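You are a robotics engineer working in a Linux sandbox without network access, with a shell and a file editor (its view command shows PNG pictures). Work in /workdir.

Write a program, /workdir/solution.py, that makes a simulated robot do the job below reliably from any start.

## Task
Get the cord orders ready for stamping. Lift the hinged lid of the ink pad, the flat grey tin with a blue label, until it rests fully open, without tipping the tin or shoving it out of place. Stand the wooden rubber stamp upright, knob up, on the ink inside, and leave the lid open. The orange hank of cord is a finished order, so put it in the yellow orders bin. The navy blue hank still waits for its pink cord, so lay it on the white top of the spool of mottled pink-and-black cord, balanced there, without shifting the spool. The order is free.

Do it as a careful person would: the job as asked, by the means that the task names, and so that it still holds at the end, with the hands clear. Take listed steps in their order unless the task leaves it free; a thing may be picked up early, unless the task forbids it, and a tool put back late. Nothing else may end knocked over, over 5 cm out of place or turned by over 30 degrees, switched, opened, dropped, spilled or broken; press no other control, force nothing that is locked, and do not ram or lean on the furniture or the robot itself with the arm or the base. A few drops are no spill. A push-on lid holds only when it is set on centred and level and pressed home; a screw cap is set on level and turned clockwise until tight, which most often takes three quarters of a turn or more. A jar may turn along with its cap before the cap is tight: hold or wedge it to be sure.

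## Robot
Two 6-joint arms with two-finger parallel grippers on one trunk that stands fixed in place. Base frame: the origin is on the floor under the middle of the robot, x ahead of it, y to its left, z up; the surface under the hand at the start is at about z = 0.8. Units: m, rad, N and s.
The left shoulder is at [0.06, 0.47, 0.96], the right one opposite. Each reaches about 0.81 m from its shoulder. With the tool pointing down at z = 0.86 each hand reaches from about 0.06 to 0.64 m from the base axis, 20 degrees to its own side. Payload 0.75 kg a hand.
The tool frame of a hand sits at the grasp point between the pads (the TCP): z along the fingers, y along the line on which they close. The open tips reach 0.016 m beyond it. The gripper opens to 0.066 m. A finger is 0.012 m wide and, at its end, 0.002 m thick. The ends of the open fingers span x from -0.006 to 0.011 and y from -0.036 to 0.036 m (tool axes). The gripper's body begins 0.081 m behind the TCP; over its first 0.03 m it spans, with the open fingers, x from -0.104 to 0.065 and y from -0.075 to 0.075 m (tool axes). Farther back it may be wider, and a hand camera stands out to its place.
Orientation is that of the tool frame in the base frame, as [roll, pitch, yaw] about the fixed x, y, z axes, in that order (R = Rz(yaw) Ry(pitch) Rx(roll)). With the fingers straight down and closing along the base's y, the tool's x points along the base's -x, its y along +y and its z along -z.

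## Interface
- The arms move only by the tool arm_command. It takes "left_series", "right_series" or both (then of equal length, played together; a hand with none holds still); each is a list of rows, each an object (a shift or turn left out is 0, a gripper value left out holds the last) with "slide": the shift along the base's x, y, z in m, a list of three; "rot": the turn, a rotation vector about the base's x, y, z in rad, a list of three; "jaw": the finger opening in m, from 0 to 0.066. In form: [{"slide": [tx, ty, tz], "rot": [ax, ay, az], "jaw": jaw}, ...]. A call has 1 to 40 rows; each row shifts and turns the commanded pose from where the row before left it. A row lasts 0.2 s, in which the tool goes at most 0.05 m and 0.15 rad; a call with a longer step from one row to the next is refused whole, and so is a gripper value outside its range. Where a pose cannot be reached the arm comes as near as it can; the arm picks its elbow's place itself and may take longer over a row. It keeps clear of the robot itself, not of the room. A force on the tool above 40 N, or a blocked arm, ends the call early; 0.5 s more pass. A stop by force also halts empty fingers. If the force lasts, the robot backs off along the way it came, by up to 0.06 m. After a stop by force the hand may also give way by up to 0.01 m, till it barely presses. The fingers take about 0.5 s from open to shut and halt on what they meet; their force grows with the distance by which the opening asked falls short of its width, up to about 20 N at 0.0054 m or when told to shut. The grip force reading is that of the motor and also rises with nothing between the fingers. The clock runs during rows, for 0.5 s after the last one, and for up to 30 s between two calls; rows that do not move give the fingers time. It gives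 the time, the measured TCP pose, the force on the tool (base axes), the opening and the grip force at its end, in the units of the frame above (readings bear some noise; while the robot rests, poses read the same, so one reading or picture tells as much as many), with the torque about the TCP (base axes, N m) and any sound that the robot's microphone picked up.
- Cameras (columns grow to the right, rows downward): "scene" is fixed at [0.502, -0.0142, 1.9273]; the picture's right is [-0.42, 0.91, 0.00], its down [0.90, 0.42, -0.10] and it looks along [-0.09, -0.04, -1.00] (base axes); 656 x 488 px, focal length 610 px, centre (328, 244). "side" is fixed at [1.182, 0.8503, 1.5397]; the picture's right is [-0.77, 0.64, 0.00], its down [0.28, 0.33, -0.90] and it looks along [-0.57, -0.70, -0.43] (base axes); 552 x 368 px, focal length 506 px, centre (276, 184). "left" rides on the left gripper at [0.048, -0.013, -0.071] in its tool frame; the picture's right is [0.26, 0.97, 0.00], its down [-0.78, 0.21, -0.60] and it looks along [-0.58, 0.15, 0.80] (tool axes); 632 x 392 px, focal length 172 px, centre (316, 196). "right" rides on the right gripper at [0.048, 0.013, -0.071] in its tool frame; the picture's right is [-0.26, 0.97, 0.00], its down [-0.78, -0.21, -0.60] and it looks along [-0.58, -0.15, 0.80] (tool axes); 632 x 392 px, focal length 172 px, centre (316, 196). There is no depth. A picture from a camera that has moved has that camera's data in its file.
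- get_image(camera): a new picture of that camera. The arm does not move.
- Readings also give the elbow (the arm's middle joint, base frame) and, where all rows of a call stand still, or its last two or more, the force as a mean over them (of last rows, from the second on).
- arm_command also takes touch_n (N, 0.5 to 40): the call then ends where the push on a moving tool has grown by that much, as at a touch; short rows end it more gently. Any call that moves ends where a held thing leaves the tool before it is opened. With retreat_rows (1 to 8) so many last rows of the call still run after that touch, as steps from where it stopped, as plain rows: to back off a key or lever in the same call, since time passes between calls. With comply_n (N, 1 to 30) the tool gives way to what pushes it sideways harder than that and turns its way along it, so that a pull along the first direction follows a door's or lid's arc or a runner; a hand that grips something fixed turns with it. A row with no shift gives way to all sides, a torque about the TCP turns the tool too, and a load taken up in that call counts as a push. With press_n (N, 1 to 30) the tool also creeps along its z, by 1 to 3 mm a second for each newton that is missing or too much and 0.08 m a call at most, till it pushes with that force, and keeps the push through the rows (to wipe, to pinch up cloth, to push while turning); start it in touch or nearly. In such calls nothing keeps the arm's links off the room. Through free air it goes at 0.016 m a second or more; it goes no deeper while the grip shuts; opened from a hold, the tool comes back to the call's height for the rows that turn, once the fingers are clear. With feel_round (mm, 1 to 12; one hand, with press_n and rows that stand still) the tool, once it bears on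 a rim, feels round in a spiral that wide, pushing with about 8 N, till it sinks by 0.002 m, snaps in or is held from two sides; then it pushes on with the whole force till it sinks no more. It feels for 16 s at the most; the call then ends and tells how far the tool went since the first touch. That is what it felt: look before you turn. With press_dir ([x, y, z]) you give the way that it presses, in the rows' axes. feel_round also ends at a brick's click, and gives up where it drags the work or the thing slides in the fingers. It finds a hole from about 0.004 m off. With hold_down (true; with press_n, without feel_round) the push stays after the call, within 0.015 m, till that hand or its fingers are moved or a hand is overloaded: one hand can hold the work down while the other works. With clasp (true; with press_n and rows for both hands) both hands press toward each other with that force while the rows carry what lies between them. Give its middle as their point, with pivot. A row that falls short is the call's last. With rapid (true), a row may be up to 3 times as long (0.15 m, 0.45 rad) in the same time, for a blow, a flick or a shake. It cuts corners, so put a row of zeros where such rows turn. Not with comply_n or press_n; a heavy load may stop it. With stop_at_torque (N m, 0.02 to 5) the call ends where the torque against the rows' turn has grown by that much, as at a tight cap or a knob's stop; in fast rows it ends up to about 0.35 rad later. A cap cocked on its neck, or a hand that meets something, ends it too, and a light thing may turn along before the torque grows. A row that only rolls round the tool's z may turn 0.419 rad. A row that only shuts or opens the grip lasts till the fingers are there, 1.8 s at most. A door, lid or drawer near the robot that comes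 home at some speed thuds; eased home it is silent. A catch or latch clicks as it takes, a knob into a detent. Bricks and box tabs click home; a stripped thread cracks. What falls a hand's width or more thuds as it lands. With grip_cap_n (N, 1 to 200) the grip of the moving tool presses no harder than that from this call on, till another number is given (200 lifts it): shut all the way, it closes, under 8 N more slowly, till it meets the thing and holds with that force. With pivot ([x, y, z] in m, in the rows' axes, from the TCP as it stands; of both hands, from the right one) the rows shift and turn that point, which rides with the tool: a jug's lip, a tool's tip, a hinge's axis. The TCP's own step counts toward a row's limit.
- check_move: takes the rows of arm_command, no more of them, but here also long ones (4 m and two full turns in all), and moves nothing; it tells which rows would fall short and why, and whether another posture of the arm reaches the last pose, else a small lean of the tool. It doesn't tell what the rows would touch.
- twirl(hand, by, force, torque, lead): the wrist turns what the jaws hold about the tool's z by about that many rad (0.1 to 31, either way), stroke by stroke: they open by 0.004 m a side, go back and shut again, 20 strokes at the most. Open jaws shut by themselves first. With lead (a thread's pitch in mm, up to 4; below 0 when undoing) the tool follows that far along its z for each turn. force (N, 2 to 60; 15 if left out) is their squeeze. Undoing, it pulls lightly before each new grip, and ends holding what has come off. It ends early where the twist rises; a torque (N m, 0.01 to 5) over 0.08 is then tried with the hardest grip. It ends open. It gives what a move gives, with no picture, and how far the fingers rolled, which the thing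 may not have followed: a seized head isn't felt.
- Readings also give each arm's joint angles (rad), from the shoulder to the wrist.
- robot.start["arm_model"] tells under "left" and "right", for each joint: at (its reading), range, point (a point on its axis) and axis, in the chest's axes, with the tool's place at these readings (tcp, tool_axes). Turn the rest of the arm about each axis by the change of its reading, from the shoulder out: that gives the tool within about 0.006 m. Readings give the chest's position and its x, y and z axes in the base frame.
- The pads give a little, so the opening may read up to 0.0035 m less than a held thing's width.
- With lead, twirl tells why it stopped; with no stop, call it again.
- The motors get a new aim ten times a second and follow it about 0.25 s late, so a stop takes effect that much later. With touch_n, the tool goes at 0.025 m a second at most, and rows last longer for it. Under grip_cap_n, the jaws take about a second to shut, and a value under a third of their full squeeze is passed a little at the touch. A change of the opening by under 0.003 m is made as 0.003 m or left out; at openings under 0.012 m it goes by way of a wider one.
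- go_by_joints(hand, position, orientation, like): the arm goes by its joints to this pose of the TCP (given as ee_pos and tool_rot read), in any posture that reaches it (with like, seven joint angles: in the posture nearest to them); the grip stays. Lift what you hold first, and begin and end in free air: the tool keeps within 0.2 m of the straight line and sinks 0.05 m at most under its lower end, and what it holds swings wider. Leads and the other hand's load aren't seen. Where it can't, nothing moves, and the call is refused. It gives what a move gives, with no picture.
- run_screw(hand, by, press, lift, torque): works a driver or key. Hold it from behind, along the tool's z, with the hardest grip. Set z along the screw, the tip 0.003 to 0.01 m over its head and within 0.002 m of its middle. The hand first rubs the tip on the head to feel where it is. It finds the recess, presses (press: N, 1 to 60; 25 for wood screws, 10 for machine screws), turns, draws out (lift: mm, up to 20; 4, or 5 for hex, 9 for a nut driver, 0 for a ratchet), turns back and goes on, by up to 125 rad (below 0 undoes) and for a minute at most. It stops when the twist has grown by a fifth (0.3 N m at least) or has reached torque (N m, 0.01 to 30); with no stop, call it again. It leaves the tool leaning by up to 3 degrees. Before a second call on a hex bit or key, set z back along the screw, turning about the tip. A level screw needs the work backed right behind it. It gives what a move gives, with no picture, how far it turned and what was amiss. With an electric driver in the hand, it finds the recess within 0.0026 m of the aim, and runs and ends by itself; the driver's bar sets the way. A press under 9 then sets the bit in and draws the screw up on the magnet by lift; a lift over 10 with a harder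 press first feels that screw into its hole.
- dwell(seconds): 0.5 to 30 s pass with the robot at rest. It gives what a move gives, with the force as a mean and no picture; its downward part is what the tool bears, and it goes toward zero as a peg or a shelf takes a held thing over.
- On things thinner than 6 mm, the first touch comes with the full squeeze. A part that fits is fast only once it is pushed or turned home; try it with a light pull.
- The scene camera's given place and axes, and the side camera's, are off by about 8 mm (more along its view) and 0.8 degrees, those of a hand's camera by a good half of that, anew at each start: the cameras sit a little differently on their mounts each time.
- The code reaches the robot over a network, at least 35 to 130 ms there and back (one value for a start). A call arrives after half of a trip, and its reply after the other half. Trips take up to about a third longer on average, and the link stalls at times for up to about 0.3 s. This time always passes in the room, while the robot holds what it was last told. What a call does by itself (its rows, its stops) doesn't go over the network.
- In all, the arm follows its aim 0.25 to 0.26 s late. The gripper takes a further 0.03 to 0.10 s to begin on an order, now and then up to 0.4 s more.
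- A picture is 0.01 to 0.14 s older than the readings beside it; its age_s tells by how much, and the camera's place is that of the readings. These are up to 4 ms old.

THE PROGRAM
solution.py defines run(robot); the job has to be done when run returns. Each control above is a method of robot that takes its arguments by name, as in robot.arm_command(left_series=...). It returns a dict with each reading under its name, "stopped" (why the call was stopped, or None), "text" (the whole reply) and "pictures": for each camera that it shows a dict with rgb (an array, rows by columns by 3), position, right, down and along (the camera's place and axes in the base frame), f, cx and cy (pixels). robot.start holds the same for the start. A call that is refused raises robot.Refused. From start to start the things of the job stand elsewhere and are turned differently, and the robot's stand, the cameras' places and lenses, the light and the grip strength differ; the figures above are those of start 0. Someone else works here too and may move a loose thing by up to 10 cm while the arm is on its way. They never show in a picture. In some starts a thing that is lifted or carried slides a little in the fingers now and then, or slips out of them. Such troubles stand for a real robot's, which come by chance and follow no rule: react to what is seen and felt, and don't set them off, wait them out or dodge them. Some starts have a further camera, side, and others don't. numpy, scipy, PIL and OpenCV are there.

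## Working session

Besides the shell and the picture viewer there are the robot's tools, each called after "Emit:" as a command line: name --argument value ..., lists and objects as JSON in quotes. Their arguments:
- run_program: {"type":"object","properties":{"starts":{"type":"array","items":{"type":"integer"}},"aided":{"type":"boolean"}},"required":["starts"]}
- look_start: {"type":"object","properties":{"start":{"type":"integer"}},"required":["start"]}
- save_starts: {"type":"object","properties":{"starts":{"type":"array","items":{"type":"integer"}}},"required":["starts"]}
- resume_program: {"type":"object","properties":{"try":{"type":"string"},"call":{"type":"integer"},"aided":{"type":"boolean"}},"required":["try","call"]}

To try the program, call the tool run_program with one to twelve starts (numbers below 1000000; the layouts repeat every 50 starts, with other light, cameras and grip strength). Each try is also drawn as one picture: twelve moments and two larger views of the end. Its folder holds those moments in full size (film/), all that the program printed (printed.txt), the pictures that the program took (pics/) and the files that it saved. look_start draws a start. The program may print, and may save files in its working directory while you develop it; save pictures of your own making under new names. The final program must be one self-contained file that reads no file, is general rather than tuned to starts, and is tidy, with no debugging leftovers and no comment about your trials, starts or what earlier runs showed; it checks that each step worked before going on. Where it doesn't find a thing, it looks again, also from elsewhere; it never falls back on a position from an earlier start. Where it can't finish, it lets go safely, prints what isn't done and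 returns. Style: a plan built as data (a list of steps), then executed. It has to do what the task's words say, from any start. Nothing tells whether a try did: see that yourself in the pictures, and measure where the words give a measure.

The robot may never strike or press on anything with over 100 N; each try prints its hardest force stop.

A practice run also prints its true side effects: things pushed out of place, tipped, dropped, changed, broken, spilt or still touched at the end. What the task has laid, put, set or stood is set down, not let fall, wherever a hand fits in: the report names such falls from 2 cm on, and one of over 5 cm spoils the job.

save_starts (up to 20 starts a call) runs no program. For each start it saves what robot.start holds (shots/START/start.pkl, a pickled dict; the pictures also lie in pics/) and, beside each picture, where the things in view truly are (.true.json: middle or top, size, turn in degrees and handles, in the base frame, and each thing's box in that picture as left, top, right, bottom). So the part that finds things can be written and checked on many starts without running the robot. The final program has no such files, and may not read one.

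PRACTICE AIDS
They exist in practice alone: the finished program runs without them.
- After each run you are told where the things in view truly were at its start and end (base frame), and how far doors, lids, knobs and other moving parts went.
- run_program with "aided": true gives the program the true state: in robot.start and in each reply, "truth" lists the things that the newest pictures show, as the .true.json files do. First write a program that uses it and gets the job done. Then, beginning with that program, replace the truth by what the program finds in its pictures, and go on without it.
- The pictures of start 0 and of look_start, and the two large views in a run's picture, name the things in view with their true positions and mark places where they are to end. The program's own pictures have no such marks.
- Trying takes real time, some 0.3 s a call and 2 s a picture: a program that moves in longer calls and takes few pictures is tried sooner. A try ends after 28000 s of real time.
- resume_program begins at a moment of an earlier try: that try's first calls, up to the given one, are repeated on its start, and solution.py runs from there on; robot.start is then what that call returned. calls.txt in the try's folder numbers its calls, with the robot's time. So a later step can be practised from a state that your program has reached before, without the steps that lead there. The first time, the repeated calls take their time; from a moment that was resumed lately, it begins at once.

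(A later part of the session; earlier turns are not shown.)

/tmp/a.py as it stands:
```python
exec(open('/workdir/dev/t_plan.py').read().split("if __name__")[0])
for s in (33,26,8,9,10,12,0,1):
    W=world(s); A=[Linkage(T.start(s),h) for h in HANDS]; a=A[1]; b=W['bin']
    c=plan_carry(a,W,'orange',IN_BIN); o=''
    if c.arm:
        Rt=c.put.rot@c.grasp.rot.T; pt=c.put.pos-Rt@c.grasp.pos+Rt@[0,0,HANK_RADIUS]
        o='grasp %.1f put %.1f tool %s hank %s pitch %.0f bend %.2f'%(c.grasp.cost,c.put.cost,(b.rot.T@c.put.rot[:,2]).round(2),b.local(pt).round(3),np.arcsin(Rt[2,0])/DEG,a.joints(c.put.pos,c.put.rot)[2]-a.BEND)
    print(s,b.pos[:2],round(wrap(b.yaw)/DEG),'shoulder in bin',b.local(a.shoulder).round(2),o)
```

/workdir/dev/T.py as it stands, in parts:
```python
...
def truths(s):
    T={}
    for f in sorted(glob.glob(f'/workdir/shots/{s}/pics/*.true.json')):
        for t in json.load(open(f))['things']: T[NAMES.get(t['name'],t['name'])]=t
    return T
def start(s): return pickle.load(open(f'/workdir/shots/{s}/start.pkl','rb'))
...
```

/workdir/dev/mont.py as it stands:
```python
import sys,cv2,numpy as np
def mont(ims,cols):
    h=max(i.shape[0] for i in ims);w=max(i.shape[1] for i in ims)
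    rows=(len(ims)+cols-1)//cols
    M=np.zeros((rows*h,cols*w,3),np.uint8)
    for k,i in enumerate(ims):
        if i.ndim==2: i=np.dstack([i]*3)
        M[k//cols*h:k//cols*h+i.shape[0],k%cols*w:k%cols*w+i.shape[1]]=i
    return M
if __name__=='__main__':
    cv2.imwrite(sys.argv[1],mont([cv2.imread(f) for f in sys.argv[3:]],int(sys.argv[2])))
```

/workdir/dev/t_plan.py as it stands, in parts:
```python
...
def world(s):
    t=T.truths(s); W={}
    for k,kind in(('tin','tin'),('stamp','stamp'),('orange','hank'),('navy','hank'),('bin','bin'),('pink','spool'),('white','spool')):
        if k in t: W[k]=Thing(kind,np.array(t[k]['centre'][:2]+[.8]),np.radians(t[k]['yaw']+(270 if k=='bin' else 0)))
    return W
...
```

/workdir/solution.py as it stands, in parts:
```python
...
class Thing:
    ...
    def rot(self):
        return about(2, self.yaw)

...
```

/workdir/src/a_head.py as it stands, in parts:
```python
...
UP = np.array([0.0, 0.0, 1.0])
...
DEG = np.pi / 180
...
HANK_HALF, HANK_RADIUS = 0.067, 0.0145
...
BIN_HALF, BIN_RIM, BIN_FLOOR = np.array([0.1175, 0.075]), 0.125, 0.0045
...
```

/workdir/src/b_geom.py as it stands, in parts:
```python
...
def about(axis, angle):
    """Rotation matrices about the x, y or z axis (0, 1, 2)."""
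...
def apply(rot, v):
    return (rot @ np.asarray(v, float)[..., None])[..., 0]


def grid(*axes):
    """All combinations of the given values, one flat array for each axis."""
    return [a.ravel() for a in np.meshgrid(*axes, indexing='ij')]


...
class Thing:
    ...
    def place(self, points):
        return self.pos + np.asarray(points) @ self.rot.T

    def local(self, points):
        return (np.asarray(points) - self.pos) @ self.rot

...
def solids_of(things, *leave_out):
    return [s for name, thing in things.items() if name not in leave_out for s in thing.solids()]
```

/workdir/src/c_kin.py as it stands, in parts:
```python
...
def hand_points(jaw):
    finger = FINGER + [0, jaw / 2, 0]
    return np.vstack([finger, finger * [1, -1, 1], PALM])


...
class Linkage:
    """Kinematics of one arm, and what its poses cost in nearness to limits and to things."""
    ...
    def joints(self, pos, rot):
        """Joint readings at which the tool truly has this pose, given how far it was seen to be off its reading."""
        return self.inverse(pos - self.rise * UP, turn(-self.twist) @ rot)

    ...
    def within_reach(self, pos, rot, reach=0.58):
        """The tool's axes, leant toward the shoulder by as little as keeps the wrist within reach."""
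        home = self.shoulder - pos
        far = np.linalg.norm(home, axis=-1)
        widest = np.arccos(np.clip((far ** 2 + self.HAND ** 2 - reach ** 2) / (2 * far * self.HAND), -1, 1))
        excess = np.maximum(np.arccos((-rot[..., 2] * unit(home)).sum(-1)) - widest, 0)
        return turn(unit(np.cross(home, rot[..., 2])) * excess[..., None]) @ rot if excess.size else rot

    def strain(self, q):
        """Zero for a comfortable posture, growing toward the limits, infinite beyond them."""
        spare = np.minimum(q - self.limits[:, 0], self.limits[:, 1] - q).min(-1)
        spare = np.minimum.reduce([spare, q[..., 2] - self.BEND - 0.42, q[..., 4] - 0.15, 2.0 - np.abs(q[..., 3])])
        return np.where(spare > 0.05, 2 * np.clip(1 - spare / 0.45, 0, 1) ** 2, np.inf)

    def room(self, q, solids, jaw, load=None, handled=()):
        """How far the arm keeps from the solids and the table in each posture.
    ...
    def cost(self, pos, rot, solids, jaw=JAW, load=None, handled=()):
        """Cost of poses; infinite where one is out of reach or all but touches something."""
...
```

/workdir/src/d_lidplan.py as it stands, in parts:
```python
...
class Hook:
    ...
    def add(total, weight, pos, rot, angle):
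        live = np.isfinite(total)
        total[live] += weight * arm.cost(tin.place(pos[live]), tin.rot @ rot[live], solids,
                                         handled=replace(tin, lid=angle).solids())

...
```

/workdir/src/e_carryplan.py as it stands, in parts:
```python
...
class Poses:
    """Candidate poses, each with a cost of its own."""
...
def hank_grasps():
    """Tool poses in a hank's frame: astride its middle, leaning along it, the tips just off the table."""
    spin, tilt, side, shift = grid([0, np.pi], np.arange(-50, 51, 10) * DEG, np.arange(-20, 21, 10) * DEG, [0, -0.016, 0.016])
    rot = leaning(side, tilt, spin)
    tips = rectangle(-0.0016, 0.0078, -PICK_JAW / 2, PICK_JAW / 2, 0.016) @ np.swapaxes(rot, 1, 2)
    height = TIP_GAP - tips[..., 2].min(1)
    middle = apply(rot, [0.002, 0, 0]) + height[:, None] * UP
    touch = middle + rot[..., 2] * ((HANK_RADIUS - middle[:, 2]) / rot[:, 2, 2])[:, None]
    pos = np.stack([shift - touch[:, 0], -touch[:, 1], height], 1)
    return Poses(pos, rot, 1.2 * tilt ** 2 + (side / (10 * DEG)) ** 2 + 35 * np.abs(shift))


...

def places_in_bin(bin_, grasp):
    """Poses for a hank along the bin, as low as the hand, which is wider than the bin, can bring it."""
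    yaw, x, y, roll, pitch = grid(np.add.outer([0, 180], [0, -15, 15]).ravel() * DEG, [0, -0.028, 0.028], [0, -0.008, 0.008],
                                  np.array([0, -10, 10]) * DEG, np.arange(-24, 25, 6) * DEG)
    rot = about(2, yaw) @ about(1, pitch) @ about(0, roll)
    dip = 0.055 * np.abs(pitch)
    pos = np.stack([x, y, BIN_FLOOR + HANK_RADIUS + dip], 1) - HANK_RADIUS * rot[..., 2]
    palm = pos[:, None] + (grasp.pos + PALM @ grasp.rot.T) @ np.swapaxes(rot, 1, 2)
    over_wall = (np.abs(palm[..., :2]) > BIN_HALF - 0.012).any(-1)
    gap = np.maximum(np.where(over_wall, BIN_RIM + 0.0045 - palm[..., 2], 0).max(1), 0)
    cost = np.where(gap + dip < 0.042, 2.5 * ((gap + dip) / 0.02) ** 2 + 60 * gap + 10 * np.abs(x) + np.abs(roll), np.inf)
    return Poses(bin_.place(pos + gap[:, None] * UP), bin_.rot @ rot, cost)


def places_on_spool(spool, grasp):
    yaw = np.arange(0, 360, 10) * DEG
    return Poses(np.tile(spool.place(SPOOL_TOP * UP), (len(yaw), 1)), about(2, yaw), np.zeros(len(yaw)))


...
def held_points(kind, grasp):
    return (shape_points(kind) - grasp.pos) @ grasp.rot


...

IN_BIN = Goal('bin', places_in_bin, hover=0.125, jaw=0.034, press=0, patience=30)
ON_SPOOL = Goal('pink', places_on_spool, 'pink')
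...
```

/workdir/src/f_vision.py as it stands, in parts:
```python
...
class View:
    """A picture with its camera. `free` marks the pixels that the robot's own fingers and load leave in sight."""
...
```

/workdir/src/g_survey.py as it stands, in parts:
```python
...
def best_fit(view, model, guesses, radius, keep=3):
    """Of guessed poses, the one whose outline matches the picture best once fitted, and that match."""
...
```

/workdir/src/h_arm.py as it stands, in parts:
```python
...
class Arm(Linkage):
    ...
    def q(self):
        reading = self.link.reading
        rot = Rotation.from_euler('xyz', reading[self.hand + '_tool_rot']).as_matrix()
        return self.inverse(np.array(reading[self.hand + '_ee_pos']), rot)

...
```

```bash
cd /workdir; python3 - <<'E'
p='src/e_carryplan.py'; s=open(p).read()
s=s.replace("[0, -0.028, 0.028], [0, -0.008, 0.008],\n                                  np.array([0, -10, 10]) * DEG,","[0, -0.028, 0.028], [0, -0.006, 0.006],\n                                  np.array([0, -5, 5, -10, 10]) * DEG,")
s=s.replace("over_wall = (np.abs(palm[..., :2]) > BIN_HALF - 0.012).any(-1)","over_wall = np.abs((np.abs(palm[..., :2]) - BIN_HALF).max(-1)) < 0.012")
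s=s.replace("jaw=0.034","jaw=0.03")
open(p,'w').write(s)
E
time python3 /tmp/a.py
cat > /tmp/b.py <<'E'
exec(open('/workdir/dev/shots.py').read())
for s in list(range(35))+list(range(50,85)):
    v=View(T.start(s)['pictures']['scene']); t=T.truths(s)['bin']; c=np.r_[t['centre'][:2],.8]
    y=np.radians(t['yaw']+270); b=[best_fit(v,bin_model,[Thing('bin',c,y+f)],.034)[0] for f in(0,np.pi)]
    if b[0]-b[1]<.02: print(s,np.round(b,2),end=';')
E
python3 /tmp/b.py
```

```text
33 [ 0.61  -0.139] -81 shoulder in bin [ 0.24 -0.59  0.16] 
26 [ 0.592 -0.264] 8 shoulder in bin [-0.56 -0.13  0.16] grasp 5.6 put 6.8 tool [ 0.08  0.15 -0.99] hank [-0.     0.006  0.044] pitch -18 bend 0.92
8 [ 0.608 -0.109] 10 shoulder in bin [-0.6  -0.26  0.16] grasp 0.6 put 14.1 tool [ 0.41 -0.   -0.91] hank [-0.028  0.     0.058] pitch -24 bend 0.61
9 [ 0.587 -0.141] 87 shoulder in bin [-0.36  0.51  0.16] grasp 0.7 put 9.4 tool [ 0.23 -0.06 -0.97] hank [-0.028  0.     0.048] pitch -24 bend 0.47
10 [ 0.631 -0.173] 171 shoulder in bin [0.52 0.38 0.16] grasp 0.9 put 11.9 tool [-0.21  0.   -0.98] hank [0.028 0.    0.054] pitch -18 bend 0.54
12 [ 0.626 -0.187] 165 shoulder in bin [0.47 0.42 0.16] grasp 0.9 put 8.3 tool [-0.1   0.   -0.99] hank [0.028 0.006 0.044] pitch -24 bend 0.48
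0 [ 0.591 -0.221] 7 shoulder in bin [-0.56 -0.18  0.16] grasp 1.1 put 5.5 tool [ 0.1   0.   -0.99] hank [0.    0.    0.042] pitch -24 bend 0.77
1 [ 0.605 -0.213] 2 shoulder in bin [-0.55 -0.24  0.16] grasp 3.2 put 5.2 tool [ 0.03 -0.   -1.  ] hank [-0.028 -0.     0.037] pitch 18 bend 0.77
1 [0.72 0.7 ];3 [0.51 0.5 ];14 [0.59 0.58];23 [0.58 0.6 ];30 [0.55 0.54];57 [0.72 0.72];58 [0.52 0.52];65 [0.58 0.6 ];82 [0.65 0.63];
real	0m6.945s
user	0m6.595s
sys	0m0.542s
```

```bash
cd /workdir; cat > /tmp/c.py <<'E'
exec(open('/workdir/dev/t_plan.py').read().split("if __name__")[0])
W=world(33); a=Linkage(T.start(33),'right'); b=W['bin']; print({k:(t.pos[:2],round(t.yaw/DEG)) for k,t in W.items()})
G=hank_grasps(); sol=solids_of(W,'orange'); R=[]
for i in np.flatnonzero(np.abs(G.pos[:,0])<9):
    if i%3: continue
    g=G[i]; P=places_in_bin(b,g); ok=np.isfinite(P.cost); P=P[ok]; pos,rot=P.pos+apply(P.rot,g.pos),P.rot@g.rot; q=a.joints(pos,rot); st=np.isfinite(a.strain(q))
    if not st.any(): continue
    load=held_points('hank',g); r=a.room(q[st],sol,.03,load); sp=pos[st]+.0625*UP; q2=a.joints(sp,a.within_reach(sp,rot[st])); r2=a.room(q2,sol,.03,load)
    k=np.minimum(r,r2).argmax(); R.append((round(min(r[k],r2[k]),4),round(r.max(),4),int(st.sum()),(b.rot.T@rot[st][k][:,2]).round(2),b.local(P.pos[st][k]).round(3),round(P.cost[st][k],1),np.isfinite(a.strain(q2[k]))))
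for r in sorted(R,key=lambda r:-r[0])[:6]: print(r)
E
python3 /tmp/c.py
```

```text
{'tin': (array([0.319, 0.061]), -2), 'stamp': (array([0.37 , 0.209]), 61), 'orange': (array([0.472, 0.051]), -93), 'navy': (array([0.479, 0.404]), 85), 'bin': (array([ 0.61 , -0.139]), 279), 'pink': (array([0.581, 0.099]), -58), 'white': (array([0.597, 0.266]), -90)}
(np.float64(0.0001), np.float64(0.0001), 17, array([ 0.1 ,  0.34, -0.93]), array([ 0.03 , -0.006,  0.045]), np.float64(12.4), np.True_)
(np.float64(0.0001), np.float64(0.0001), 22, array([-0.1 ,  0.34, -0.93]), array([-0.03 , -0.006,  0.045]), np.float64(12.4), np.True_)
(np.float64(0.0001), np.float64(0.0001), 28, array([-0.04,  0.25, -0.97]), array([ 0.031, -0.   ,  0.044]), np.float64(11.5), np.True_)
(np.float64(0.0001), np.float64(0.0001), 28, array([-0.04,  0.25, -0.97]), array([ 0.031, -0.   ,  0.044]), np.float64(11.5), np.True_)
(np.float64(0.0001), np.float64(0.0001), 22, array([-0.1 ,  0.34, -0.93]), array([-0.03 , -0.006,  0.045]), np.float64(12.4), np.True_)
(np.float64(0.0001), np.float64(0.0001), 17, array([ 0.1 ,  0.34, -0.93]), array([ 0.03 , -0.006,  0.045]), np.float64(12.4), np.True_)
```

```bash
cd /workdir; python3 - <<'E'
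p='src/e_carryplan.py'; s=open(p).read()
old=s[s.index("def places_in_bin"):s.index("def places_on_spool")]
new='''def places_in_bin(bin_, grasp):
    """Poses for a hank along the bin, as low as the hand, which is wider than the bin, can bring it."""
    yaw, x, y, roll, pitch = grid(np.add.outer([0, 180], [0, -15, 15]).ravel() * DEG, [0, -0.028, 0.028], [0, -0.01, 0.01, -0.02, 0.02],
                                  np.array([0, -7, 7]) * DEG, np.arange(-24, 25, 8) * DEG)
    rot = about(2, yaw) @ about(1, pitch) @ about(0, roll)
    dip = 0.055 * np.abs(pitch)
    pos = np.stack([x, y, BIN_FLOOR + HANK_RADIUS + dip], 1) - HANK_RADIUS * rot[..., 2]
    hand = hand_points(IN_BIN.jaw)
    hand = pos[:, None] + (grasp.pos + hand[(hand[:, 2] < -0.03) & (hand[:, 2] > -0.1)] @ grasp.rot.T) @ np.swapaxes(rot, 1, 2)
    over_wall = np.abs((np.abs(hand[..., :2]) - BIN_HALF).max(-1)) < 0.0105
    gap = np.maximum(np.where(over_wall, BIN_RIM + 0.0045 - hand[..., 2], 0).max(1), 0)
    cost = np.where(gap + dip < 0.046, 2.5 * ((gap + dip) / 0.02) ** 2 + 60 * gap + 10 * np.abs(x) + np.abs(roll), np.inf)
    return Poses(bin_.place(pos + gap[:, None] * UP), bin_.rot @ rot, cost)


'''
s=s.replace(old,new); open(p,'w').write(s)
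E
time python3 /tmp/a.py; sed -i 's/\[0, -0.016, 0.016\])/[0, -0.016, 0.016, -0.045, 0.045])/' src/e_carryplan.py; time python3 /tmp/a.py
```

```text
33 [ 0.61  -0.139] -81 shoulder in bin [ 0.24 -0.59  0.16] grasp 7.7 put 14.1 tool [-0.13  0.3  -0.95] hank [0.028 0.02  0.058] pitch 24 bend 0.50
26 [ 0.592 -0.264] 8 shoulder in bin [-0.56 -0.13  0.16] grasp 5.6 put 9.2 tool [ 0.06 -0.21 -0.98] hank [-0.028 -0.02   0.049] pitch -24 bend 0.75
8 [ 0.608 -0.109] 10 shoulder in bin [-0.6  -0.26  0.16] grasp 0.6 put 14.1 tool [ 0.41 -0.   -0.91] hank [-0.028  0.     0.058] pitch -24 bend 0.61
9 [ 0.587 -0.141] 87 shoulder in bin [-0.36  0.51  0.16] grasp 0.7 put 9.4 tool [ 0.23 -0.06 -0.97] hank [-0.028  0.     0.048] pitch -24 bend 0.47
10 [ 0.631 -0.173] 171 shoulder in bin [0.52 0.38 0.16] grasp 0.7 put 13.7 tool [-0.21  0.   -0.98] hank [ 0.028 -0.     0.057] pitch -8 bend 0.55
12 [ 0.626 -0.187] 165 shoulder in bin [0.47 0.42 0.16] grasp 0.9 put 10.4 tool [-0.13 -0.07 -0.99] hank [0.028 0.    0.05 ] pitch -24 bend 0.56
0 [ 0.591 -0.221] 7 shoulder in bin [-0.56 -0.18  0.16] grasp 1.1 put 5.5 tool [ 0.1   0.   -0.99] hank [0.    0.    0.042] pitch -24 bend 0.77
1 [ 0.605 -0.213] 2 shoulder in bin [-0.55 -0.24  0.16] grasp 2.9 put 6.0 tool [ 0.11  0.05 -0.99] hank [-0.028 -0.     0.042] pitch 24 bend 0.89
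33 [ 0.61  -0.139] -81 shoulder in bin [ 0.24 -0.59  0.16] grasp 7.3 put 14.1 tool [-0.    0.35 -0.94] hank [0.028 0.02  0.057] pitch 16 bend 0.49
26 [ 0.592 -0.264] 8 shoulder in bin [-0.56 -0.13  0.16] grasp 5.0 put 5.5 tool [ 0.28  0.04 -0.96] hank [ 0.028 -0.     0.042] pitch -24 bend 1.13
8 [ 0.608 -0.109] 10 shoulder in bin [-0.6  -0.26  0.16] grasp 0.6 put 14.1 tool [ 0.41 -0.   -0.91] hank [-0.028  0.     0.058] pitch -24 bend 0.61
9 [ 0.587 -0.141] 87 shoulder in bin [-0.36  0.51  0.16] grasp 0.7 put 9.4 tool [ 0.23 -0.06 -0.97] hank [-0.028  0.     0.048] pitch -24 bend 0.47
10 [ 0.631 -0.173] 171 shoulder in bin [0.52 0.38 0.16] grasp 0.7 put 13.7 tool [-0.21  0.   -0.98] hank [ 0.028 -0.     0.057] pitch -8 bend 0.55
12 [ 0.626 -0.187] 165 shoulder in bin [0.47 0.42 0.16] grasp 0.9 put 10.4 tool [-0.13 -0.07 -0.99] hank [0.028 0.    0.05 ] pitch -24 bend 0.56
0 [ 0.591 -0.221] 7 shoulder in bin [-0.56 -0.18  0.16] grasp 1.9 put 4.3 tool [ 0.07 -0.   -1.  ] hank [-0.028  0.     0.035] pitch -16 bend 1.13
1 [ 0.605 -0.213] 2 shoulder in bin [-0.55 -0.24  0.16] grasp 1.8 put 4.1 tool [ 0.07 -0.   -1.  ] hank [-0.028 -0.     0.035] pitch 16 bend 1.00
real	0m4.734s
user	0m4.410s
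sys	0m0.511s

real	0m5.238s
user	0m4.936s
sys	0m0.504s
```

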